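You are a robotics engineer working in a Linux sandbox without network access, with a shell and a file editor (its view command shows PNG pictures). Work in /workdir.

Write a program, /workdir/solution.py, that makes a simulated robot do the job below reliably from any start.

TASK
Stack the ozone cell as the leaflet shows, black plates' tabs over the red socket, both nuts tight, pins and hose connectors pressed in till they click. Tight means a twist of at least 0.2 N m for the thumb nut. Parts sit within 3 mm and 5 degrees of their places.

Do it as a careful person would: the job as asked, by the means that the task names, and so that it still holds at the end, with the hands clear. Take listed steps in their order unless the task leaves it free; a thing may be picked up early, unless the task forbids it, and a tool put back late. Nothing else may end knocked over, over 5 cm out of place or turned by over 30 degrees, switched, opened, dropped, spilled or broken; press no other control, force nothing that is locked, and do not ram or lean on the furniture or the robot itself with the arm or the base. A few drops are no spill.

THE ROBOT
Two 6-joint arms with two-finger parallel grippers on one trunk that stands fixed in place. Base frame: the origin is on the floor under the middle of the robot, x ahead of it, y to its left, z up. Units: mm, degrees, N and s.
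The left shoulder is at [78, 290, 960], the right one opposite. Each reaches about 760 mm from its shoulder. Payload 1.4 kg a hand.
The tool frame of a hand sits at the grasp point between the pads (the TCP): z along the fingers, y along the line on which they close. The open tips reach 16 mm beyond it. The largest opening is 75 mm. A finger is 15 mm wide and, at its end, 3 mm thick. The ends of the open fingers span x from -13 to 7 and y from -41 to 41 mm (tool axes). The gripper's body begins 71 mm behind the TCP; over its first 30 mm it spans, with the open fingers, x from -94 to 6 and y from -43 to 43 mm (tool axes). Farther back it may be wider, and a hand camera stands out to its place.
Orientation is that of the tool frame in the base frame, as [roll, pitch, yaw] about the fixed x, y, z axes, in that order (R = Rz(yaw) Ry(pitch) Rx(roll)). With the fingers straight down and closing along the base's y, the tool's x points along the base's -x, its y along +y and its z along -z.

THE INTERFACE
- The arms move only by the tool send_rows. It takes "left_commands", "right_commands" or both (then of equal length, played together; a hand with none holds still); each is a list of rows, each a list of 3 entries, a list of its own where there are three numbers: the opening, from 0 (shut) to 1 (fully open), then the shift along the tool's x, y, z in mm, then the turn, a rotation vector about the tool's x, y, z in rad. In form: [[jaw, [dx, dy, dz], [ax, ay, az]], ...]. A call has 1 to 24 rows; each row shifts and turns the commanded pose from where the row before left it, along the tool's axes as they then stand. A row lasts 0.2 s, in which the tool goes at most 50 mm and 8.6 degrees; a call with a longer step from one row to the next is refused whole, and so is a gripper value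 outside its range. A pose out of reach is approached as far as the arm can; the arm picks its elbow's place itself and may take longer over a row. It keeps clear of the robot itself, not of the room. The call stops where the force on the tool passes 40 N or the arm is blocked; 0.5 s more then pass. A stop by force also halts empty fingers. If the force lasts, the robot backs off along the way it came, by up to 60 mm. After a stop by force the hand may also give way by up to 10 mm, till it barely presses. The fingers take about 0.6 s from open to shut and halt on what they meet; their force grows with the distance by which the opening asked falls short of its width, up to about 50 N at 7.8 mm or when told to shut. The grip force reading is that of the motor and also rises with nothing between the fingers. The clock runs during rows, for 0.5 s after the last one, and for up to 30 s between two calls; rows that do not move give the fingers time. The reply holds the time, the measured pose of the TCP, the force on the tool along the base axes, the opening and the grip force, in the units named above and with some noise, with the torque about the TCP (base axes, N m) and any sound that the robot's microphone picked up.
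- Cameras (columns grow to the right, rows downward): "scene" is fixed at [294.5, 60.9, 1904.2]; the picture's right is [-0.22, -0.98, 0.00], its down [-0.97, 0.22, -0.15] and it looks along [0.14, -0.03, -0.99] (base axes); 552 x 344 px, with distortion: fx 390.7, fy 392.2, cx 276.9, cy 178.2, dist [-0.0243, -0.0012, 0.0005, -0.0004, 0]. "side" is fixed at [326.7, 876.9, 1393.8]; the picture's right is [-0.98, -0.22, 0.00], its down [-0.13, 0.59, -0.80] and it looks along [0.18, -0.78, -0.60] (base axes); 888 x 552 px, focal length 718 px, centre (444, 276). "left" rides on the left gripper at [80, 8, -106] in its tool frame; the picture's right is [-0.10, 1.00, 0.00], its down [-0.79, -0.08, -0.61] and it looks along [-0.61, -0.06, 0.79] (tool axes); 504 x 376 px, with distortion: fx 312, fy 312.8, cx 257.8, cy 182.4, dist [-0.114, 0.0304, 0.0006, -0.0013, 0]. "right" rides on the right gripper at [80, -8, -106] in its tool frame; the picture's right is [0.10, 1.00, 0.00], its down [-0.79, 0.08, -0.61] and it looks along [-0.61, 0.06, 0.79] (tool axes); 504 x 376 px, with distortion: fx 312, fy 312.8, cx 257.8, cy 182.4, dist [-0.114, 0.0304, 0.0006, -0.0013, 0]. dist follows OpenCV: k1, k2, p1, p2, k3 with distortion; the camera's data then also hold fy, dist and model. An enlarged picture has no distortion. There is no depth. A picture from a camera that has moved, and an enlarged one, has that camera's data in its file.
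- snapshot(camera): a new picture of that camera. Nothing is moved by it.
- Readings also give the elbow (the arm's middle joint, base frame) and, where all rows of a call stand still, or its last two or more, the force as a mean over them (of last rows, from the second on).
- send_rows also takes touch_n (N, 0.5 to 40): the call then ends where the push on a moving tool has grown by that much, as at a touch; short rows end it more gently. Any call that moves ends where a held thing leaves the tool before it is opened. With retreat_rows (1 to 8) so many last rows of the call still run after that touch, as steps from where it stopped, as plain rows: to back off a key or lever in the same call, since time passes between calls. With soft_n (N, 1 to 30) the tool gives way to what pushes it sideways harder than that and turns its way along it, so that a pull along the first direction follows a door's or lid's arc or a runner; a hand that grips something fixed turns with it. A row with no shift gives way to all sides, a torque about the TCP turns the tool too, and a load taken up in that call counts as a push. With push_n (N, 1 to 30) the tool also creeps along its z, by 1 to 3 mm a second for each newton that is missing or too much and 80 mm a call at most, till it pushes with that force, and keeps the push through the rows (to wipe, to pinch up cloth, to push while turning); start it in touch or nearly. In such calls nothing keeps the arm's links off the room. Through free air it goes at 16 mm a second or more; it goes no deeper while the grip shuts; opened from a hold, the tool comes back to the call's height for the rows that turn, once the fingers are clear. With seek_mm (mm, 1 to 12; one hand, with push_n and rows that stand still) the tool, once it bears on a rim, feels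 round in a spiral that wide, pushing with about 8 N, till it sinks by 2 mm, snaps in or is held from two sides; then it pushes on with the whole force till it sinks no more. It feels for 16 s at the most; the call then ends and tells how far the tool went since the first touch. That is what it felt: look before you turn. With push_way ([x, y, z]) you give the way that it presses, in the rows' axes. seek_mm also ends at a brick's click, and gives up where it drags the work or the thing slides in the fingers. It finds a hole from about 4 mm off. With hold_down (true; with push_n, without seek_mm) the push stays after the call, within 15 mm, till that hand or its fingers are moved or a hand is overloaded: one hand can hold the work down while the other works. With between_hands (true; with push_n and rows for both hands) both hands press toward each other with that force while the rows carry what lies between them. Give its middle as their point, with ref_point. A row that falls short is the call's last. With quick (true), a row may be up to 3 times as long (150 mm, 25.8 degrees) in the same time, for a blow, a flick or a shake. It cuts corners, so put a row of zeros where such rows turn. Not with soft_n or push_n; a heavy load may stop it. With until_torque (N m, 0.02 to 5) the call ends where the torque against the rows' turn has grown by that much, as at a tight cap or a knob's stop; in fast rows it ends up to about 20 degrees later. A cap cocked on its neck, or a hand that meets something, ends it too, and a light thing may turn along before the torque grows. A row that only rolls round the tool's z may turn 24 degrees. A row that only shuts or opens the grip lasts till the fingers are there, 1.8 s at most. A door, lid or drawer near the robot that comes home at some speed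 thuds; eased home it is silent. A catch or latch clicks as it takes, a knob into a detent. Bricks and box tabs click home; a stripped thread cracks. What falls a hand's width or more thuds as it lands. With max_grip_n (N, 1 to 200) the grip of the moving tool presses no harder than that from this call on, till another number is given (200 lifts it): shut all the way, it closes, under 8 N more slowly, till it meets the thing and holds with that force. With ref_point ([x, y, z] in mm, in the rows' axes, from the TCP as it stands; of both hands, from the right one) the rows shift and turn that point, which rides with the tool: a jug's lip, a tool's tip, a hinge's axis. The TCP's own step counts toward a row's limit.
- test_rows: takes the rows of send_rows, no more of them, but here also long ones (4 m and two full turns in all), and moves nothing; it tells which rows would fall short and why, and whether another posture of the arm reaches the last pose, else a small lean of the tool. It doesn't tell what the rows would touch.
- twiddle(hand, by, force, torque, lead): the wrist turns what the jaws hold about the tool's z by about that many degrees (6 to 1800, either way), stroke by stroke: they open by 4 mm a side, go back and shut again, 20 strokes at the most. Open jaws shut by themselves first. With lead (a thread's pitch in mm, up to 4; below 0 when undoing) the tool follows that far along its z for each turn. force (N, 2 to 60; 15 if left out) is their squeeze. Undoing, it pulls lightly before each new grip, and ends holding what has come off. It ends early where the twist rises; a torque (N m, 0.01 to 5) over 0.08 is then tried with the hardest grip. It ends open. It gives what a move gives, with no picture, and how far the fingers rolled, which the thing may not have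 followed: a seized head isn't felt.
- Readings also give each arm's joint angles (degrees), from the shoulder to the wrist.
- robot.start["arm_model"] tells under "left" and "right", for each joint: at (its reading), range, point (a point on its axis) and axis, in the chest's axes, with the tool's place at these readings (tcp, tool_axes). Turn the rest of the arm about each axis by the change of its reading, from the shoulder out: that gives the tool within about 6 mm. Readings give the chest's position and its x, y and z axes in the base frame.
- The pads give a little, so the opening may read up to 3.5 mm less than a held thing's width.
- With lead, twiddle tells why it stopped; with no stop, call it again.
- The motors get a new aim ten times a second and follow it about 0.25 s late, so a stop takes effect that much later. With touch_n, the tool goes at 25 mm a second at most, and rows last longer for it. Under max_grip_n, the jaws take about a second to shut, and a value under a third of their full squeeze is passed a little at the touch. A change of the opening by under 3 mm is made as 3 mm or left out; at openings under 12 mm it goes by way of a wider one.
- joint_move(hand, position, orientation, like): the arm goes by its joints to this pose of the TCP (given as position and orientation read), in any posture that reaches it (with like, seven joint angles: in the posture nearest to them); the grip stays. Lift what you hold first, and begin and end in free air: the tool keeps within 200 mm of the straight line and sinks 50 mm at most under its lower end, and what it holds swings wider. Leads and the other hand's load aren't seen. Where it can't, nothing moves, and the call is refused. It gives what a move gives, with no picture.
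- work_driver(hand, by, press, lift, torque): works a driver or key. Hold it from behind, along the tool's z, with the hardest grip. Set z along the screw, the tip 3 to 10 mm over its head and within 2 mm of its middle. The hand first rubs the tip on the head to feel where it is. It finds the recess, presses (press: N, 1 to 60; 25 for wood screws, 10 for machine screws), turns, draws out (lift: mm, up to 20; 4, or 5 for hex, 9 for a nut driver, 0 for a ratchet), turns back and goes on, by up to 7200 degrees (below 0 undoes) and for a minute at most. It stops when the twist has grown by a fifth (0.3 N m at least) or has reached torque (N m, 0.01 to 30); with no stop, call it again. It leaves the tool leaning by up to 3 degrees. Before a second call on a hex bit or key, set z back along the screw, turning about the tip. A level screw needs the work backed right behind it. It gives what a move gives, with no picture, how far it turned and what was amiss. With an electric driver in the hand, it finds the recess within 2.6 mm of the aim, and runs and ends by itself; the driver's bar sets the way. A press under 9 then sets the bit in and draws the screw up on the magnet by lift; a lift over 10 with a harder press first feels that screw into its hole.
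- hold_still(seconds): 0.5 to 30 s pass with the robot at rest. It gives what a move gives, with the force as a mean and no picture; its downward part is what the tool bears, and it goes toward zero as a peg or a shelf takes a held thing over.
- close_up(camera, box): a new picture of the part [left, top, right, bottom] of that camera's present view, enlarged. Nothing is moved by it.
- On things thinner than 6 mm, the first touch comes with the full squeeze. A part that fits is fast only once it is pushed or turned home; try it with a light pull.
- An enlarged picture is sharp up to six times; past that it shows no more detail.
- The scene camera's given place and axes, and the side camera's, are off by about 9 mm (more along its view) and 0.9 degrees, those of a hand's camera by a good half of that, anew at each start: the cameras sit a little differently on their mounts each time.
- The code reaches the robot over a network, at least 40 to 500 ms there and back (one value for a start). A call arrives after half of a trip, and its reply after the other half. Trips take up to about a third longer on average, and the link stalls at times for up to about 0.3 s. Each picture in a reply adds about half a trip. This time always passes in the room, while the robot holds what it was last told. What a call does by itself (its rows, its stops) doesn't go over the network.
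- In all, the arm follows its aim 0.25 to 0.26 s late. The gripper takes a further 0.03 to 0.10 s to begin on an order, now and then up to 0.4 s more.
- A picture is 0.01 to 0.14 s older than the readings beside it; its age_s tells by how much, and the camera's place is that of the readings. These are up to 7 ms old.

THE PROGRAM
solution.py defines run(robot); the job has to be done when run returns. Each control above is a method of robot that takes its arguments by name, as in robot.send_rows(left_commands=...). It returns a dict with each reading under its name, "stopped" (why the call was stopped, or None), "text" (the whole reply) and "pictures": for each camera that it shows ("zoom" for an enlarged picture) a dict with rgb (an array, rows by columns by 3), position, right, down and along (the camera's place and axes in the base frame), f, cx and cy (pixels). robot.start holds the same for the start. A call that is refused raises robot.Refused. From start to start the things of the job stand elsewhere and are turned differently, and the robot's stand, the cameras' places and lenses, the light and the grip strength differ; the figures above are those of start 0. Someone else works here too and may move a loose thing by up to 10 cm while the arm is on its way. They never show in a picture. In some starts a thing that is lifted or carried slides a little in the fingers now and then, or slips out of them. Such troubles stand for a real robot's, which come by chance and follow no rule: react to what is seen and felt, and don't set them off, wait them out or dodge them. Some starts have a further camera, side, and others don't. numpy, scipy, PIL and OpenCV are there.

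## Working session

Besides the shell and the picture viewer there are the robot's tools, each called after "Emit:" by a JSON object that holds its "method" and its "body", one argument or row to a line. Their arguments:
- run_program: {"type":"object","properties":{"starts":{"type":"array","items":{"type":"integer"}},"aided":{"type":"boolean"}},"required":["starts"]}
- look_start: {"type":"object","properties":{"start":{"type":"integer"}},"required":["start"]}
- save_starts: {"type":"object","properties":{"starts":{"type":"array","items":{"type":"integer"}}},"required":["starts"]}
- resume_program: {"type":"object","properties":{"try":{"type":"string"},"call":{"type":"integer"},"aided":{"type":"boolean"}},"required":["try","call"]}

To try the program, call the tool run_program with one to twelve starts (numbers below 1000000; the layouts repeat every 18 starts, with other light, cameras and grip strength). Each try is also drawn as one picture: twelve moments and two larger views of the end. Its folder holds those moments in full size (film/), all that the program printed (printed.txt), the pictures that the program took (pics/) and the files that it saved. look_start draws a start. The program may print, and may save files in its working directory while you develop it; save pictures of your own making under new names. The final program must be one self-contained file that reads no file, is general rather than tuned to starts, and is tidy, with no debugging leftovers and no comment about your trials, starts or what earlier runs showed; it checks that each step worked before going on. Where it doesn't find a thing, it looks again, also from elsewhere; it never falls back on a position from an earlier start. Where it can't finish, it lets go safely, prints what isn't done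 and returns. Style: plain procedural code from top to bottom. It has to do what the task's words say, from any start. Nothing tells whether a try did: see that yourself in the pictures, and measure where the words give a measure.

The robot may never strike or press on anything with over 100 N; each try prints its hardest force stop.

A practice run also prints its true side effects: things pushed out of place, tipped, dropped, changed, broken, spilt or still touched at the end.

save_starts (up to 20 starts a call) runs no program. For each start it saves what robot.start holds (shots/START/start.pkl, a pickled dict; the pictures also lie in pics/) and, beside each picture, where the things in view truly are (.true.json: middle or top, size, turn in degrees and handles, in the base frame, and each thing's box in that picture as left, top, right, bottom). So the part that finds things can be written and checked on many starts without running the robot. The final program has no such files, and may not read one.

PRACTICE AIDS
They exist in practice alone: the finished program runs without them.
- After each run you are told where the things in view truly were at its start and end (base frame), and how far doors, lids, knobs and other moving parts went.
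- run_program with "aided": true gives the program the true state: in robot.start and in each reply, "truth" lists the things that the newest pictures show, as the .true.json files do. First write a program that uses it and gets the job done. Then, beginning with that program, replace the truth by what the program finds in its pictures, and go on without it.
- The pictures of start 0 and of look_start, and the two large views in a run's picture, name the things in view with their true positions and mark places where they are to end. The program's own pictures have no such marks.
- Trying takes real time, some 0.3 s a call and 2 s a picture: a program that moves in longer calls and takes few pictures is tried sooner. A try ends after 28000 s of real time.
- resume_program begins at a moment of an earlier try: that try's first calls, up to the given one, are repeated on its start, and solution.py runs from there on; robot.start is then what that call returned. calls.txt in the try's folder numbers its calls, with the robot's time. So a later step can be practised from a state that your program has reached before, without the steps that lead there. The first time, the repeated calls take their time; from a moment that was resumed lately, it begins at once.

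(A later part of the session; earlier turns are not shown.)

```bash
cd /workdir; cat src/55_survey.py; cat src/30_edges.py
```

```text
# ---------------------------------------------------------------- finding things with the overhead camera

NEEDED = {'base': 1, 'gasket': 5, 'black plate': 2, 'grey plate': 2, 'end plate': 1, 'bush': 2, 'nut': 2,
          'red pin': 1, 'black pin': 1, 'connector': 2}
FURNITURE = {'rack': 2, 'small rack': 1, 'holder': 1}
CELL, CORNER, CELLS = 1.5, np.array([-80.0, -800.0]), (680, 1160)
MAP_Z = 757.0


def level_grid(z, every=1):
    x, y = np.mgrid[:CELLS[0]:every, :CELLS[1]:every] * CELL + CORNER[:, None, None]
    return np.stack([x, y, np.full(x.shape, z)], -1)


def largest_hull(mask, narrowest):
    mask = cv2.morphologyEx(mask.astype(np.uint8), cv2.MORPH_OPEN, np.ones((narrowest, narrowest)))
    _, labels, stats, _ = cv2.connectedComponentsWithStats(mask)
    largest = (labels == 1 + stats[1:, 4].argmax()).astype(np.uint8)
    return cv2.fillConvexPoly(largest, cv2.convexHull(cv2.findNonZero(largest)), 1) > 0


def overhead_tiles():
    """Enlarged overhead pictures that together show the table as far as the arms reach."""
    wide = call_camera('snapshot', camera='scene')
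    P = level_grid(TABLE, 6)
    uv = pixels(wide, apply(inv(camera_of(wide)[0]), P))
    c = sample(cv2.GaussianBlur(wide['rgb'], (0, 0), 1), uv).astype(float)
    bluish = (c[..., 2] > 0.9 * c[..., 1]) & (c[..., 2] > 0.98 * c[..., 0]) & (c[..., 1] > 45)
    mat = largest_hull(bluish, 3)
    near = np.minimum(*[norm(P[..., :2] - shoulder(h)[:2], axis=-1) for h in SIDE]) < 770
    U, whole = uv[mat & near], np.array(wide['rgb'].shape[1::-1])
    low, high = np.maximum(U.min(0) - 5, 0), np.minimum(U.max(0) + 5, whole)
    size = whole * 1.25 * wide['f'] / (wide['position'][2] - TABLE)
    count = np.ceil((high - low - 0.15 * size) / (0.85 * size)).astype(int).clip(1)
    corners = [np.maximum([u, v], 0) for u in np.linspace(low[0], high[0] - size[0], count[0])
               for v in np.linspace(low[1], high[1] - size[1], count[1])]
    return [call_camera('close_up', camera='scene', box=[int(v) for v in np.r_[c, np.minimum(c + size, whole)]])
            for c in corners if ((U > c) & (U < c + size)).all(1).sum() > 30]


def inset(pic, P):
    """Pixels of points in an overhead picture, and how far they lie inside its border."""
    uv = pixels(pic, apply(inv(camera_of(pic)[0]), P))
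    return uv, np.minimum(uv, np.array(pic['rgb'].shape[1::-1]) - 1 - uv).min(-1)


def like_mat(colour):
    return (np.abs(np.log(colour[..., :2] / colour[..., 2:])) < [0.17, 0.13]).all(-1)


def table_map(tiles):
    """The tiles as one picture of the table from straight above, with the mat's colour as one."""
    P = level_grid(MAP_Z)
    total, weight = np.zeros(P.shape), np.zeros(CELLS)
    for pic in tiles:
        uv, inside = inset(pic, P)
        total += inside.clip(0, 20)[..., None] * sample(pic['rgb'], uv)
        weight += inside.clip(0, 20)
    image = total / np.maximum(weight, 1e-6)[..., None] + 4
    image /= np.median(image[(weight > 0) & (image[..., 2] > image[..., 0])], axis=0)
    image[~largest_hull(like_mat(image) & (weight > 0), 7) | (weight == 0)] = 1
    return image.astype(np.float32)


def cells_of(P):
    """Column and row in the map at which points show."""
    eye = S['eye']
    P = eye + (P - eye) * ((MAP_Z - eye[2]) / (P[..., 2:] - eye[2]))
    return ((P[..., :2] - CORNER) / CELL)[..., ::-1]


def place_of(cell, z):
    P = np.r_[np.array(cell[::-1]) * CELL + CORNER, MAP_Z]
    return S['eye'] + (P - S['eye']) * (z - S['eye'][2]) / (MAP_Z - S['eye'][2])


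def colour_at(image, T, points):
    return np.median(sample(image, cells_of(apply(T, points))[None])[0], axis=0)


def paint(mask, T, x0, x1, y0, y1, value=1):
    corners = cells_of(apply(T, [[x0, y0, 0], [x1, y0, 0], [x1, y1, 0], [x0, y1, 0]]))
    cv2.fillConvexPoly(mask, corners.round().astype(np.int32), value)


def strips(image):
    """Places and turns of all outlines as large as a gasket or plate."""
    shade = cv2.GaussianBlur(np.log(image), (0, 0), 0.8)
    gx, gy = (cv2.Sobel(shade, cv2.CV_32F, *d, scale=1 / 8) for d in ((1, 0), (0, 1)))
    xx, xy, yy = (gx * gx).sum(2), (gx * gy).sum(2), (gy * gy).sum(2)
    best, turn = np.zeros(CELLS, np.float32), np.zeros(CELLS)
    for a in rad(np.arange(0, 180, 3)):
        u, v = np.array([np.sin(a), np.cos(a)]), np.array([np.cos(a), -np.sin(a)])
        across, along = (np.sqrt(np.abs(xx * n[0] ** 2 + 2 * xy * n[0] * n[1] + yy * n[1] ** 2)) for n in (v, u))
        sides = []
        for edge, way, out, half, off in ((across - along, u, v, 72, 26), (along - across, v, u, 24, 75)):
            kernel = np.zeros((101, 101), np.float32)
            cv2.line(kernel, *[tuple(int(c) for c in (50 + k * way * half / CELL).round()) for k in (-1, 1)], 1)
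            edge = cv2.dilate(edge.clip(0) / (edge.clip(0) + 0.04), np.ones((2, 2))).astype(np.float32)
            run_of_edge = cv2.filter2D(edge, -1, kernel / kernel.sum())
            sides += [cv2.warpAffine(run_of_edge, np.c_[np.eye(2), k * out * off / CELL - 0.5], CELLS[::-1])
                      for k in (-1, 1)]
        score = np.abs(sides[0] * sides[1]) ** 0.5 * np.abs(sides[2] * sides[3]) ** 0.25
        turn[score > best] = a
        best = np.maximum(best, score)
    found = []
    while len(found) < 25 and best.max() > 0.25:
        row, column = np.unravel_index(best.argmax(), CELLS)
        found.append(((column, row), turn[row, column]))
        paint(best, pose(rz(turn[row, column]), place_of((column, row), MAP_Z)), -60, 60, -20, 20, 0)
    return found


def kind_of_strip(image, cell, turn):
    """What such an outline is, by its colours, and its pose; None where it is none of the parts."""
    T = pose(rz(turn), place_of(cell, MAP_Z))
    rim = [[x, y, 0] for x in (-66, -50, -24, 0, 24, 50, 66) for y in (-20, 20)]
    body = colour_at(image, T, rim)
    if np.median(np.abs(np.log(sample(image, cells_of(apply(T, rim))[None])[0] / body))) > 0.08:
        return None
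    if body[0] > 1.85 * body[1]:
        return 'gasket', T
    if not 1.03 < body[0] / body[2] < 1.65:
        return None
    if all(colour_at(image, T, circle(x, 0, 6, 0, 3)[0]).mean() < 0.78 * body.mean() for x in (-PORT_X, PORT_X)):
        return 'end plate', pose(rz(turn), place_of(cell, TABLE + 12) - UP * 12)
    tab = [[x, y, 0] for x in (80, 85, 90, 104) for y in (-8, 8)]
    unlike = [np.abs(np.log(colour_at(image, T @ pose(rz(k)), tab) / body)).max() for k in (0, np.pi)]
    if min(unlike) < 0.2:
        return 'black plate' if body[1] < 0.75 else 'grey plate', T @ pose(rz(np.pi * np.argmin(unlike)))
    ways = [pose(rz(turn + k), place_of(cell, TABLE + FEET + BED_Z) - UP * BED_Z) for k in (0, np.pi)]
    sockets = [colour_at(image, B, circle(SOCKET_X, 0, 6.5, SOCKET_Z, 3)[0]) for B in ways]
    redness = [c[0] / c[1] for c in sockets]
    return ('base', ways[int(np.argmax(redness))]) if max(redness) > 1.6 and body[1] > 1.1 else None


def round_about(image, cell, radius):
    return sample(image, cell + circle(0, 0, 1, 0, 0.5)[0][None, :, :2] * radius / CELL)[0]


def stands_out(shade, cell, radius):
    """By how much a round patch exceeds what lies round it, on most sides."""
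    return float(np.percentile(round_about(shade, cell, radius - 3) - round_about(shade, cell, radius + 5), 35))


def holes(shade):
    """Middles of all small dark spots."""
    depth = np.min([cv2.warpAffine(shade, np.c_[np.eye(2), heading(a)[:2] * 5.7 / CELL], CELLS[::-1])
                    for a in np.arange(8) * np.pi / 4], axis=0) - shade
    depth[:20] = depth[-20:] = depth[:, :20] = depth[:, -20:] = 0
    return np.argwhere((depth > 0.2) & (depth == cv2.dilate(depth, np.ones((9, 9)))))[:, ::-1]


def blobs(mask, narrowest):
    """Middle, turn, length and breadth (mm) of each patch that is at least so narrow."""
    disc = cv2.getStructuringElement(cv2.MORPH_ELLIPSE, (int(narrowest / CELL) | 1,) * 2)
    mask = cv2.morphologyEx(mask.astype(np.uint8), cv2.MORPH_OPEN, disc)
    found = []
    for contour in cv2.findContours(mask, cv2.RETR_EXTERNAL, cv2.CHAIN_APPROX_NONE)[0]:
        middle, (a, b), angle = cv2.minAreaRect(contour)
        found.append((middle, rad(90 - angle if a > b else -angle), (max(a, b) + 1) * CELL, (min(a, b) + 1) * CELL))
    return found


def filled(mask, gap):
    disc = cv2.getStructuringElement(cv2.MORPH_ELLIPSE, (int(gap / CELL) | 1,) * 2)
    return cv2.morphologyEx(mask.astype(np.uint8), cv2.MORPH_CLOSE, disc)


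def find_large(image, taken):
    """The base, the flat parts, the racks and the pins' holder; marks where they lie."""
    red, green, blue = image.transpose(2, 0, 1)
    wood = ((red > 1.65 * blue) & (red > 1.15 * green)).astype(np.uint8)
    found = []
    for kind, T in filter(None, (kind_of_strip(image, *strip) for strip in strips(image))):
        if all(norm((T - U)[:2, 3]) > 45 for _, U in found):
            found.append((kind, T))
            paint(taken, T, *((-122, 122, -52, 52) if kind == 'base' else (-77, 77, -28, 28)))
            paint(taken, T, 0, 111 if kind in ('black plate', 'grey plate') else 0, -14, 14)
    plain_wood = wood * (red < 1.8 * green)
    wood[cv2.dilate(taken, np.ones((3, 3))) > 0] = 0
    for i, (kind, T) in enumerate(found):
        if kind in FLAT[:3]:
            beside = np.zeros(CELLS, np.uint8)
            paint(beside, T, -60, 60, -42, 42)
            if (plain_wood * beside).sum() * CELL ** 2 > 350:
                paint(wood, T, -59, 59, -37, 37)
            else:
                found[i] = kind, pose(T[:3, :3], place_of(cells_of(T[:3, 3]), TABLE))
    for middle, turn, length, breadth in blobs(filled(wood, 13), 31):
        if 140 < length < 240 and breadth < 68:
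            found.append(('holder', pose(rz(turn), place_of(middle, TABLE + 25) - UP * 25)))
            paint(taken, raised(found[-1][1], 25), -102, 102, -26, 26)
        elif 100 < length < 140 and 50 < breadth < 95:
            found.append(('small rack', pose(rz(turn), place_of(middle, MAP_Z) - UP * 17)))
        elif 270 < length < 360 and 100 < breadth < 145:
            found.append(('rack', pose(rz(turn + np.pi / 2), place_of(middle, MAP_Z) - UP * 17)))
    return found


def find_small(image, taken, holders):
    """Connectors, pins, nuts and bushes, the likeliest first."""
    red, green, blue = cv2.GaussianBlur(image, (0, 0), 0.7).transpose(2, 0, 1)
    found = []
    bright_blue = filled(blue > 1.6 * red, 5)
    for middle, turn, length, breadth in blobs(bright_blue, 5):
        if 30 < length < 60 and 11 < breadth < 25:
            ways = [pose(rz(a) @ ry(np.pi / 2), place_of(middle, TABLE + 8) - 23.5 * heading(a)) for a in (turn, turn + np.pi)]
            barb = [[0, y, z] for y in np.arange(-9, 9.1) for z in np.arange(34.0, 45)]
            bulk = [sample(bright_blue * 100, cells_of(apply(T, barb))[None]).mean() for T in ways]
            found.append((length / 47, 'connector', ways[int(np.argmax(bulk))]))
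    for kind, mask, shade in (('red pin', red > 2.1 * green, np.log(red / green)),
                              ('black pin', (green < 0.7) & (red < 1.7 * blue), -np.log(green))):
        for H in holders:
            heads = apply(H, [[x, y, 77] for x in np.arange(-105, 106, 1.5) for y in np.arange(-12, 13, 1.5)])
            scores = [stands_out(shade, c, 8) * mask[int(c[1]), int(c[0])] for c in cells_of(heads)]
            found.append((max(scores), kind, pose(p=heads[np.argmax(scores)] - UP * 71)))
    for cell in holes(np.log(image.mean(2))):
        rim, clear = round_about(image, cell, 6.2), like_mat(round_about(image, cell, 19)).mean()
        colour, hole = np.median(rim, axis=0), image[cell[1], cell[0]].mean()
        if taken[cell[1], cell[0]] or clear < 0.35 or np.log(rim / colour).std(0).max() > 0.3:
            continue
        if colour[1] > 1.35 * colour[2] and colour[0] < 1.8 * colour[1]:
            found.append((stands_out(np.log(green / blue), cell, 13), 'nut', flat(*place_of(cell, TABLE + 16)[:2], TABLE)))
        elif 1.04 < colour[0] / colour[2] < 1.6 and hole < 0.7 * colour.mean():
            found.append((stands_out(np.log(red / blue / green), cell, 9), 'bush', flat(*place_of(cell, TABLE + 10)[:2], TABLE)))
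    return [(kind, T) for score, kind, T in sorted(found, key=lambda f: -f[0]) if score > 0.15]


def easel_outline(image, taken, B):
    """Outline of the leaflet's easel in the base's axes: what is large, no mat and behind the base."""
    behind = np.zeros(CELLS, np.uint8)
    paint(behind, B, -500, 500, -700, -150)
    mask = cv2.morphologyEx(filled(~like_mat(image), 12) * behind * (taken == 0), cv2.MORPH_OPEN, np.ones((31, 31)))
    if not mask.any():
        return np.array([[-250, -200, 0], [250, -200, 0], [250, -500, 0], [-250, -500, 0]])
    corners = cv2.convexHull(cv2.findNonZero(largest_hull(mask, 1).astype(np.uint8)))[:, 0]
    return apply(inv(B), [place_of(cell, TABLE) for cell in corners])


def end_for_end(T):
    return T @ pose(rx(np.pi), (0, 0, 47.5))


def middle_of(kind, T):
    return apply(T, [0, 0, {'connector': 23, 'red pin': 41, 'black pin': 41}.get(kind, 0)])


def refined(tiles, kind, T):
    """Fit a find's shape in the tile that shows it best: share of edges, tile, pose in that camera, information."""
    pic = max(tiles, key=lambda tile: inset(tile, middle_of(kind, T))[1])
    back = inv(camera_of(pic)[0])
    if kind not in FLAT + ('base', 'bush', 'nut'):
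        return 1.0, pic, back @ T, np.diag(1 / np.square([1.5, 1.5, 1.5, 0.04, 0.04, 0.02]))
    prior = [3, 3, 0.5, 0.005, 0.005, 0.03]
    U, share, _, H = fit(pic, SHAPE[kind], back @ T, prior, spans=(3, 2, 1.5, 1.5))
    return share, pic, U, H + np.diag(0.3 / np.square(prior))


def survey(swing=110):
    """Look at the whole table from above; take up what is new, and what is no longer where it was."""
    for hand in SIDE:
        park(hand, swing)
    tiles = overhead_tiles()
    S['eye'] = camera_of(tiles[0])[0][:3, 3]
    image, taken = table_map(tiles), np.zeros(CELLS, np.uint8)
    found = find_large(image, taken)
    found += find_small(image, taken, [T for kind, T in found if kind == 'holder'])
    built = [t['T'] for t in THINGS if t['kind'] == 'base']
    for kind, count in dict(NEEDED, **FURNITURE).items():
        rated = [(*refined(tiles, kind, T), T) for k, T in found if k == kind]
        known = [t for t in THINGS if t['kind'] == kind and t['state'] in ('loose', 'lost')]
        used = []
        new = []
        for share, pic, U, H, T in sorted(rated, key=lambda r: -r[0]):
            p = middle_of(kind, T)
            on_base = kind != 'base' and any((np.abs(apply(inv(B), p))[:2] < [110, 30]).all() for B in built)
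            if share < 0.35 or on_base or any(norm(p - other) < 15 for other in used):
                continue
            used.append(p)
            same = [t for t in known if t['state'] == 'loose' and norm((middle_of(kind, t['T']) - p)[:2]) < 12]
            if same:
                known = [t for t in known if t is not same[0]]
            else:
                new.append((pic, U, H, T))
        room = count - sum(t['kind'] == kind for t in THINGS)
        for pic, U, H, T in new[:len(known) + room]:
            if len(known):
                thing = known.pop(int(np.argmin([norm((t['T'] - T)[:2, 3]) for t in known])))
            else:
                thing = add_thing(kind, T, 1)
            set_pose(thing, T, 40, 10, np.r_[6, rad([8, 8])] if kind == 'connector' else RESTING)
            thing.update(state='loose', checked=False)
            absorb(pic, thing, U, H / 4)
    if things('base') and 'easel' not in S:
        S['easel'] = easel_outline(image, taken, things('base')[0]['T'])
# ---------------------------------------------------------------- fitting shapes to pictures

def given_pose(pic):
    return pose(np.array([pic['right'], pic['down'], pic['along']]).T, pic['position'])


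def pixels(pic, c):
    """Pixel coordinates of points given in the camera's axes."""
    x = c[..., :2] / np.maximum(c[..., 2:], 1e-3)
    if 'dist' in pic:
        k1, k2, p1, p2, k3 = pic['dist']
        a, b = np.clip(x[..., 0], -3, 3), np.clip(x[..., 1], -3, 3)
        r2 = a * a + b * b
        g = 1 + np.minimum(r2, 2) * (k1 + np.minimum(r2, 2) * (k2 + np.minimum(r2, 2) * k3))
        x = np.stack([a * g + 2 * p1 * a * b + p2 * (r2 + 2 * a * a),
                      b * g + p1 * (r2 + 2 * b * b) + 2 * p2 * a * b], -1)
    return x * [pic['f'], pic.get('fy', pic['f'])] + [pic['cx'] - 0.5, pic['cy'] - 0.5]


def sample(image, uv):
    uv = uv.astype(np.float32)
    return cv2.remap(image, uv[..., 0], uv[..., 1], cv2.INTER_LINEAR)


def gradients(rgb, blur=0.8):
    im = cv2.GaussianBlur(16 * np.sqrt(rgb.astype(np.float32) + 8), (0, 0), blur)
    return cv2.Sobel(im, cv2.CV_32F, 1, 0, scale=1 / 8), cv2.Sobel(im, cv2.CV_32F, 0, 1, scale=1 / 8)


def prepared(pic):
    pic = dict(pic, free=np.ones(pic['rgb'].shape[:2], np.uint8), screens=[])
    pic['gx'], pic['gy'] = gradients(pic['rgb'])
    return pic


def edge_points(pic, shape, T, spacing=4):
    """The shape's unhidden edge points at pose T in the camera, with their pixels and normals."""
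    step = max(0.4, spacing * norm(T[:3, 3]) / pic['f'])
    P, t = outline(shape, inv(T)[:3, 3], step)
    c = apply(T, P)
    uv = pixels(pic, c)
    d = pixels(pic, c + 0.1 * t @ T[:3, :3].T) - uv
    n = np.c_[d[:, 1], -d[:, 0]] / (norm(d, axis=1, keepdims=True) + 1e-9)
    h, w = pic['free'].shape
    m = (c[:, 2] > 20) & (uv > 2).all(1) & (uv[:, 0] < w - 3) & (uv[:, 1] < h - 3)
    m[m] = pic['free'][uv[m, 1].round().astype(int), uv[m, 0].round().astype(int)] > 0
    for other, U in pic['screens']:
        m &= ~hidden(other, inv(U)[:3, 3], apply(inv(U), c), grow=1.0)
    return P[m], uv[m], n[m]


def nearest_edges(pic, uv, n, span):
    """Offset along each normal to the likeliest edge within span pixels, and its weight."""
    s = np.arange(-span - 1, span + 1.01, 0.5)
    X = uv[:, None] + s[None, :, None] * n[:, None]
    gx, gy = sample(pic['gx'], X), sample(pic['gy'], X)
    a, b = n[:, 0, None, None], n[:, 1, None, None]
    g = norm(gx * a + gy * b, axis=2)
    mid = g[:, 1:-1]
    peak = (mid >= g[:, :-2]) & (mid > g[:, 2:]) & (mid > 2) & (g > 1.5 * norm(gx * b - gy * a, axis=2))[:, 1:-1]
    score = peak * np.sqrt(mid) * np.exp(-0.5 * (s[1:-1] / (0.6 * span)) ** 2)
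    i, j = np.arange(len(uv)), score.argmax(1) + 1
    before, top, after = g[i, j - 1], g[i, j], g[i, j + 1]
    offset = s[j] + 0.25 * np.clip((before - after) / np.minimum(before - 2 * top + after, -1e-6), -1, 1)
    return offset, np.where(score.max(1) > 0, np.minimum(1, top / 8), 0)


def fit(pic, shape, T, prior, spans=(6, 4, 3, 2, 1.5, 1.5), T0=None):
    """Pull the shape onto the picture's edges.

    prior holds standard deviations (or an information matrix) about T0 in the shape's axes.
    Gives the pose, the share of edge points that match, their number and the information.
    """
    T0 = T if T0 is None else T0
    W = prior if np.ndim(prior) == 2 else np.diag(1 / np.square(prior))
    for span in spans:
        P, uv, n = edge_points(pic, shape, T)
        if len(P) < 8:
            return T, 0.0, 0, np.zeros((6, 6))
        offset, weight = nearest_edges(pic, uv, n, span)
        goal = (uv * n).sum(1) + offset
        for _ in range(3):
            u = (pixels(pic, apply(T, P)) * n).sum(1)
            J = np.array([((pixels(pic, apply(nudged(T, e), P)) * n).sum(1) - u) / e.sum()
                          for e in np.diag([0.01] * 3 + [1e-4] * 3)]).T
            r = goal - u
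            w = weight / (1 + (r / (0.3 * span)) ** 2) ** 2
            H = (J.T * w) @ J
            T = nudged(T, np.linalg.solve(H + W, (J.T * w) @ r - W @ twist(inv(T0) @ T)))
    return T, float(((np.abs(r) < 1) & (weight > 0.25)).mean()), len(P), H


def edge_maps(gx, gy, free, blur):
    """For eight directions, how clearly an edge of that direction runs near each pixel."""
    maps = []
    for a in np.arange(8) * np.pi / 8:
        g = norm(gx * np.cos(a) + gy * np.sin(a), axis=2) - norm(gy * np.cos(a) - gx * np.sin(a), axis=2)
        g = np.maximum(g - 0.5, 0)
        g = cv2.dilate((g / (g + 5) * free).astype(np.float32), np.ones((2 * blur - 1, 2 * blur - 1), np.uint8))
        maps.append(cv2.GaussianBlur(g, (0, 0), 0.6 * blur))
    return np.array(maps)


def search(pic, shape, T, shift, turn=0, blur=2, axes=(0, 1), about=2):
    """Slide the shape along two of its axes and turn it about one; gives the pose that fits best."""
    if ('maps', blur) not in pic:
        pic['maps', blur] = edge_maps(pic['gx'], pic['gy'], pic['free'], blur)
    maps = pic['maps', blur]
    h, w = maps.shape[1:]
    step = 1.3 * blur * norm(T[:3, 3]) / pic['f']
    lines = [np.arange(-(s // step), s // step + 1) * step for s in np.broadcast_to(shift, 2)]
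    G = np.zeros((len(lines[0]) * len(lines[1]), 3))
    G[:, axes] = np.array(np.meshgrid(*lines)).reshape(2, -1).T
    best = (T, 0.0)
    for a in np.arange(-turn, turn + 0.1, 2.0):
        R = rotm(np.eye(3)[about] * rad(a))
        P, uv, n = edge_points(pic, shape, T @ pose(R), 7)
        if len(P) < 8:
            continue
        way = np.round(np.arctan2(n[:, 1], n[:, 0]) * 8 / np.pi).astype(int) % 8
        U = pixels(pic, apply(T @ pose(R), P)[None] + (G @ T[:3, :3].T)[:, None]).round().astype(int)
        score = maps[way[None], U[..., 1].clip(0, h - 1), U[..., 0].clip(0, w - 1)].mean(1)
        if score.max() > best[1]:
            best = (T @ pose(R, G[score.argmax()]), score.max())
    return best


def fit_mount(pic, mount, width):
    """Where the hand's camera truly sits, from the outline of the open fingers."""
    shape = [('line', *finger(FINGER[[a, b]], side, width)) for side in (-1, 1) for a, b in FINGER_EDGES]
    T0 = inv(mount)
    best = (0.0, mount)
    for depth in (-8, -4, 0, 4, 8):
        along = pose(p=shifted(T0, [0, 0, depth])[:3, 3])
        turned = [('line', T0[:3, :3] @ s[1], T0[:3, :3] @ s[2]) for s in shape]
        U = search(pic, turned, along, 11)[0] @ pose(T0[:3, :3])
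        U, share, _, _ = fit(pic, shape, U, [8, 8, 8, 0.004, 0.004, 0.004], T0=T0)
        if share > best[0]:
            best = (share, inv(U))
    return best[1], best[0]
```

```bash
cd /workdir; cat tmp/lg.sh; ls runs | tail; sed -n '/CK 14/,$p' runs/035_start6/log.txt | cut -c1-210 | head -90
```

```text
#!/bin/bash
# condensed log
grep -vE "^[0-9]+ (base|learn|at|  at|held|lifted) " /workdir/runs/$1/log.txt | sed -E 's/ <p[0-9]+>//' | cut -c1-${2:-150}
026_start6
027_start6
028_start6
029_start6
030_start6
031_start6
032_start6
033_start6
034_start6
035_start6
813 CK 14 clock 1977.7 real 843
813 move 16 connector [408. -499.4 748.1] r[w16 -20/0>70/0 d0]
814 TEXT stops so far: 5
815 TEXT stops so far: 5
816 TEXT stops so far: 5
817 TEXT stops so far: 5
819 look connector (0.61 376 1.22) [406. -500.8 749.4] <p819>
820 TEXT stops so far: 5
821 TEXT stops so far: 5
822 TEXT stops so far: 5
822 down 0.67 [-0.5 0.3 0.7] (-0.80 0.40 0.50)
823 TEXT stops so far: 5
824 TEXT stops so far: 5
825 TEXT stops so far: 5
826 TEXT stops so far: 5
827 TEXT stops so far: 5
828 base (base) (0.62 143 0.90) [-0.3 0.4 0.4 1.3 -2.4 -0.4] <p828>
829 held connector (0.62 0.62) 522 [-0.5 0.2 -0.1 -0.1 0.6 -0.2] 14.3
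829 near <p829>
830 TEXT stops so far: 5
831 over [20.3 4.3 104.2] tilt[0.3 0. ] F[-0.2 1.3 -0. ] TRUE [701. -331. 748.] tilt 90 err [-205.5 391. 122.7]
832 TEXT stops so far: 5
833 TEXT stops so far: 5
834 TEXT stops so far: 5
835 TEXT stops so far: 5
835 land 0 0.06 [21.8 -1.1 75. ] (0.10 -1.30 1.70) 14.6
836 base (end plate base) (0.66 94 3.07) [-0.5 0.3 0.5 1.4 -2.2 -0.7] <p836>
837 held connector (0.65 0.65) 419 [-0.1 0. 0.1 0. 0. -0.1] 14.6
837 near <p837>
837 at [20.1 -2.2 74.9]
838 TEXT stops so far: 5
839 TEXT stops so far: 5
840 TEXT stops so far: 5
840 land 1 0.20 [21. 0.2 73.7] (0.20 -1.30 1.70) 14.6
841 base (end plate base) (0.56 120 1.47) [-0.5 0.3 0.5 1.4 -2.2 -0.7] <p841>
842 held connector (0.64 0.64) 417 [-0.1 0. 0.1 -0. -0.1 0. ] 14.6
842 near <p842>
842 at [21.2 -0. 74.3]
843 TEXT stops so far: 5
844 TEXT stops so far: 5
845 TEXT stops so far: 5
846 TEXT stops so far: 5
847 TEXT stops so far: 5
847 land 2 0.16 [21.1 -0.4 73.5] (-0.80 -0.40 0.90) 14.6
847 at [21.2 -0.5 74. ]
848 TEXT stops so far: 5
849 TEXT stops so far: 5
850 TEXT stops so far: 5
851 TEXT stops so far: 5
851 land 3 0.33 [22. -0.9 74.7] (-2.00 -2.10 3.30) 14.6
851 at [22. -0.9 74.7]
852 TEXT stops so far: 5
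853 TEXT stops so far: 5
854 TEXT stops so far: 5
855 TEXT stops so far: 5
855 land 4 0.19 [19.8 1.4 76.2] (-0.40 -0.50 2.60) 14.3
855 at [19.7 1.5 75.9]
856 TEXT stops so far: 5
857 TEXT stops so far: 5
858 TEXT stops so far: 5
859 TEXT stops so far: 5
860 TEXT stops so far: 5
860 land 5 0.17 [21.8 0.7 75.8] (-1.20 -1.20 3.40) 14.3
860 at [21.7 0.8 75.6]
861 TEXT stops so far: 5
862 TEXT stops so far: 5
863 TEXT stops so far: 5
864 TEXT stops so far: 5
864 land 6 0.40 [19.8 -2.2 75.6] (-1.10 -0.80 2.90) 14.3
864 at [19.8 -2.2 75.5]
865 TEXT stops so far: 5
866 TEXT stops so far: 5
867 TEXT stops so far: 5
868 TEXT stops so far: 5
869 TEXT stops so far: 5
869 land 7 0.28 [19.7 -0.6 75.5] (-0.10 -0.80 1.10) 14.3
869 at [19.7 -0.6 75.4]
870 TEXT stops so far: 5
871 TEXT stops so far: 5
872 TEXT stops so far: 5
873 TEXT stops so far: 5
873 land 8 0.24 [23.6 -0.5 75.2] (-0.20 -1.50 2.10) 14.3
873 at [23.6 -0.5 75.2]
874 TEXT stops so far: 5
874 TROUBLE the connector does not go into its place
875 TEXT stops so far: 5
876 TEXT stops so far: 5
877 TEXT stops so far: 5
878 base () (0.56 120 1.47) [-0.3 0.2 0.4 1.3 -2.5 -0.6] <p878>
879 held connector (0.60 0.60) 484 [0.4 -0. -0.2 -0. -0.1 0.1] 14.3
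```

```bash
cd /workdir; for r in 022_start6 026_start6 035_start6; do echo $r; grep " CK " runs/$r/log.txt; done; ls runs; tail -5 runs/022_start6/calls.txt; awk '{print $3}' runs/022_start6/calls.txt | cut -d'(' -f1 | sort | uniq -c | sort -rn | head; nproc
```

```text
022_start6
34 CK start clock 96.2 real 88
54 CK 0 clock 154.9 real 162
73 CK 1 clock 209.0 real 232
94 CK 2 clock 271.1 real 307
133 CK 3 clock 382.4 real 459
156 CK 4 clock 450.6 real 537
195 CK 5 clock 567.7 real 673
215 CK 6 clock 625.3 real 740
247 CK 7 clock 718.0 real 834
269 CK 8 clock 779.1 real 872
294 CK 9 clock 848.6 real 932
313 CK 10 clock 894.9 real 971
336 CK 11 clock 949.7 real 1024
026_start6
436 CK late clock 1227.3 real 345
507 CK tight clock 1360.1 real 634
035_start6
813 CK 14 clock 1977.7 real 843
893 CK 16 clock 2201.9 real 1085
1056 CK exc clock 2565.7 real 1510
002_start0
003_start2
004_start0
005_start0
006_start0
007_start0
008_start0
009_start0
010_start0
011_start0
012_start0
013_start0
014_start0
015_start0
016_start0
017_start0
018_start0
018_start1
018_start11
018_start13
018_start15
018_start16
018_start4
018_start5
018_start6
018_start9
019_start9
020_start9
021_start9
022_start0
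022_start13
022_start6
022_start9
023_start6
024_start6
025_start6
026_start6
027_start6
028_start6
029_start6
030_start6
031_start6
032_start6
033_start6
034_start6
035_start6
332 943.3 s send_rows
333 946.0 s send_rows
334 947.2 s send_rows
335 949.7 s send_rows
336 950.1 s snapshot
    336 s
2
```

```bash
cd /workdir; cat build.sh; cat dev/o8.py dev/o7.py
```

```text
#!/bin/bash
# ./build.sh            -> final program
# ./build.sh dev/x.py   -> library + debugging hooks + test main
cd /workdir
if [ -z "$1" ]; then python3 - <<'P'
import glob
open('solution.py','w').write('\n\n'.join(open(f).read().strip('\n')+'\n' for f in sorted(glob.glob('src/*.py'))))
P
else (for f in src/*.py; do cat $f; echo; echo; done; cat dev/debug.py; for f in "$@"; do cat $f; done) > solution.py; fi
python3 -m py_compile solution.py
exec(open('/workdir/dev/o7.py').read().split("if __name__=='__main__':\n  for s in SS:\n    loadw")[0])
def built(upto):
    for k in range(upto):
        kind,slot=STEPS[k]; t=(things(kind,state='loose')+[None])[0] or add_thing(kind,np.eye(4),1); T=goal_of(kind,slot,level_for(k))['T']
        if kind=='nut': T=raised(T,-4)
        t.update(T=T,state='set')
def again(step):
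    kind,slot=STEPS[step]; g=goal_of(kind,slot,level_for(step)); t=min(things(kind),key=lambda t:norm((t['T']-g['T'])[:3,3]))
    c,m=plan(t,g); return '+'+desc(t,m) if np.isfinite(c) else '+FAIL'
if __name__=='__main__':
  for s in SS:
    loadw(s); built(14); t0=time.time(); R=[do(k)+again(k) for k in range(14,len(STEPS))]
    print('==',s,'%.0fs'%(time.time()-t0),' | '.join(R))
exec(open('/workdir/dev/o6.py').read().split("if __name__=='__main__':\n  for s in SS:\n    t0")[0])
def loadw(s):
    a,b,c=pickle.load(open(f'/workdir/tmp/w{s}.pkl','rb')); S.clear(); S.update(a); THINGS[:]=b; ARM.update(c)
    for t in THINGS: t['shape']=SHAPE[t['kind']]; t['home']=t['T']
def do(step):
    out=[]; kind,slot=STEPS[step]
    for n in range(5):
        try: t,m=choose(step)
        except Trouble:
            t=things(kind,state='loose')[0]; out.append('%s(%d,%d) FAIL'%(kind[:3],*t['T'][:2,3])); t.update(T=goal_of(kind,slot,level_for(step))['T'],state='set'); return ' '.join(out)
        S['in work']=t
        if n==0 or t is not last: out.append('%s(%d,%d)'%(t['kind'][:3],*t['T'][:2,3]))
        last=t
        out.append(desc(t,m))
        t['T']=shifted(t['T'],m['shift']) if 'hook' in m else m['spot']['T']
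        if m.get('final'): t['state']='set'; return ' '.join(out)
    return ' '.join(out)+' LOOP'
if __name__=='__main__':
  for s in SS:
    loadw(s); t0=time.time(); R=[do(k) for k in range(len(STEPS))]
    print('==',s,'%.0fs'%(time.time()-t0),' | '.join(R))
```

```bash
cd /workdir; grep -h -o "heard: [a-z ,]*" runs/*/log.txt runs/*/printed.txt 2>/dev/null | sort | uniq -c; grep -h "TEXT" runs/03[3-5]_start6/log.txt runs/022*/log.txt | grep -v "TEXT stops so far" | sed -E 's/^[0-9]+ //; s/[-0-9.]+/N/g' | sort | uniq -c | sort -rn | head -20; sed -n '1,/CK 14/p' runs/035_start6/log.txt | grep -v "TEXT stops so far" | sed -E 's/ <p[0-9]+>//' | cut -c1-150 | sed -n '4,45p'
```

```text
      6 heard: pop 
      1 heard: snap
      6 heard: snap 
      2 heard: thud
      6 TEXT heard: snap / stops so far: N
      6 TEXT heard: pop / stops so far: N
      1 TEXT stopped in row N (right hand): the held thing left the tool; the commanded pose is now the measured one
      1 TEXT stopped in row N (left hand): the held thing left the tool; the commanded pose is now the measured one
      1 TEXT heard: snap
509 move 14 red pin [539.6 -398.4 746. ] r[w15 45/0>45/0 d0]
515 look red pin (0.86 128 2.65) [540.5 -397.4 745.9]
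518 down 0.45 [0. 0.1 0.5] (0.20 -0.50 0.20)
524 base (end plate base) (0.79 120 2.77) [-0.3 0.3 0.5 1.3 -2.4 -0.6]
525 held red pin (0.73 0.74) 197 [-0.3 -0. 0.3 -0.5 -1. 0.3] 13.3
525 tip
526 held red pin (0.63 0.63) 180 [-0.7 0.1 0.3 0.1 0.7 -0.1] 13.3
526 near
528 over [97. 2. 103.9] tilt[0.2 -0.6] F[-1.3 1.4 -0.1] TRUE [497. 134. 886.] tilt 1 err [0.7 3. 2.1]
535 land 0 1.51 [100.2 -0. 36.7] (-0.20 -0.20 0.60) 13.3
536 up 0 0 [99.9 -0.6 38.1] tilt[-0.2 0.1] F[0.3 -0.2 -0.9]
538 peck [101.4 -0.4 24. ] tilt[-0.2 0.1] F[0.3 -0.2 1.9] TRUE [499. 137. 807.] tilt 1 err [-0. 3.8 1.2]
541 left [498.2 138. 767.2] TRUE [500. 138. 796.] tilt 0 err [-1.4 0.1 12.2]
541 move 14 red pin [498.2 138. 767.2] l[w15 10/0>10/0 d0]
547 look red pin (0.82 119 9.18) [497.7 137.9 764.7]
551 down -1.78 [-0.8 -0. -1.8] (-0.40 0.60 1.40)
557 base (end plate base) (0.63 166 0.30) [-0.4 -0.5 0.7 0.9 -3.8 2.7]
558 held red pin (0.75 0.77) 194 [-0.2 -0.4 3. -0.1 3. 0.1] 13.3
558 tip
559 held red pin (0.53 0.55) 164 [0.9 -0.1 1.9 0. -1.2 -0. ] 13.3
559 near
561 over [98. 0.5 106.5] tilt[0. -0.2] F[-0.5 0.6 -0.1] TRUE [503. 139. 887.] tilt 2 err [-3.8 -1.2 3.7]
563 land 0 0.29 [98.4 2.8 36.1] (0.40 -1.00 0.80) 13.3
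564 up 0 0 [97.8 1.2 39.5] tilt[0.1 -0.5] F[-0.4 -1.5 -0.8]
566 peck [97. 1.8 24.3] tilt[0.3 -0.5] F[-0. 0.2 1.5] TRUE [502. 139. 805.] tilt 2 err [-4.5 -2.2 3.5]
567 up 0 0 [97.7 2.2 26.1] tilt[0.3 -0.6] F[-0.7 -0.2 -1.1]
569 peck [96.4 2.2 15.6] tilt[0.5 -0.4] F[-0.7 0. 2.7] TRUE [501. 139. 796.] tilt 2 err [-4.1 -2.7 3.8]
572 push 4 [97. 2.2 15.3] tilt[0.4 -0.5] F[-0.4 -1.4 4.3] TRUE [501. 139. 796.] tilt 2 err [-4. -2.1 3.6]
575 push 8 [97.4 2.7 14.5] tilt[0.3 -0.7] F[0.2 1.6 5.3] TRUE [501. 139. 796.] tilt 2 err [-4.3 -1.8 2.7]
578 push 12 [97.2 2.9 13.3] tilt[0.3 -0.5] F[-0.7 1. 11.2] TRUE [501. 139. 796.] tilt 2 err [-4.7 -2. 1.5]
580 TEXT heard: snap
581 push 16 [97.4 3.7 11.5] tilt[0.3 -0.6] F[-0.9 1.3 16.1] TRUE [501. 139. 795.] tilt 2 err [-5.5 -1.8 0.7]
584 push 20 [97.6 4. 10.6] tilt[0.1 -0.7] F[1.3 1. 20.6] TRUE [501. 139. 795.] tilt 2 err [-5.7 -1.7 -0.2]
587 push 24 [98.1 5.9 8.4] tilt[0. -1.] F[-0.2 1.2 25. ] TRUE [501. 139. 795.] tilt 2 err [-7.4 -1.3 -2.4]
590 push 28 [99.3 8.3 3.4] tilt[-0.2 -1.5] F[-0.6 1.1 27.4] TRUE [501. 139. 795.] tilt 2 err [-9.4 -0.4 -7.3]
595 left [498.5 138. 757. ] TRUE [500. 138. 795.] tilt 0 err [-1.1 0.1 3. ]
595 move 14 red pin [498.5 138. 757. ] l[w15 10/0>10/0 d0]
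599 look red pin (0.76 122 4.45) [498.6 138.1 754.5]
602 down -0.51 [0.6 0.6 -0.5] (0.30 -0.20 1.20)
606 TEXT heard: pop / stops so far: 1
608 base (end plate base) (0.63 166 0.82) [-0.4 -0.6 0.8 1.1 -3.6 2.4]
609 held red pin (0.90 0.92) 263 [1. -0.4 -1.8 -0. -3.4 0. ] 13.6
```

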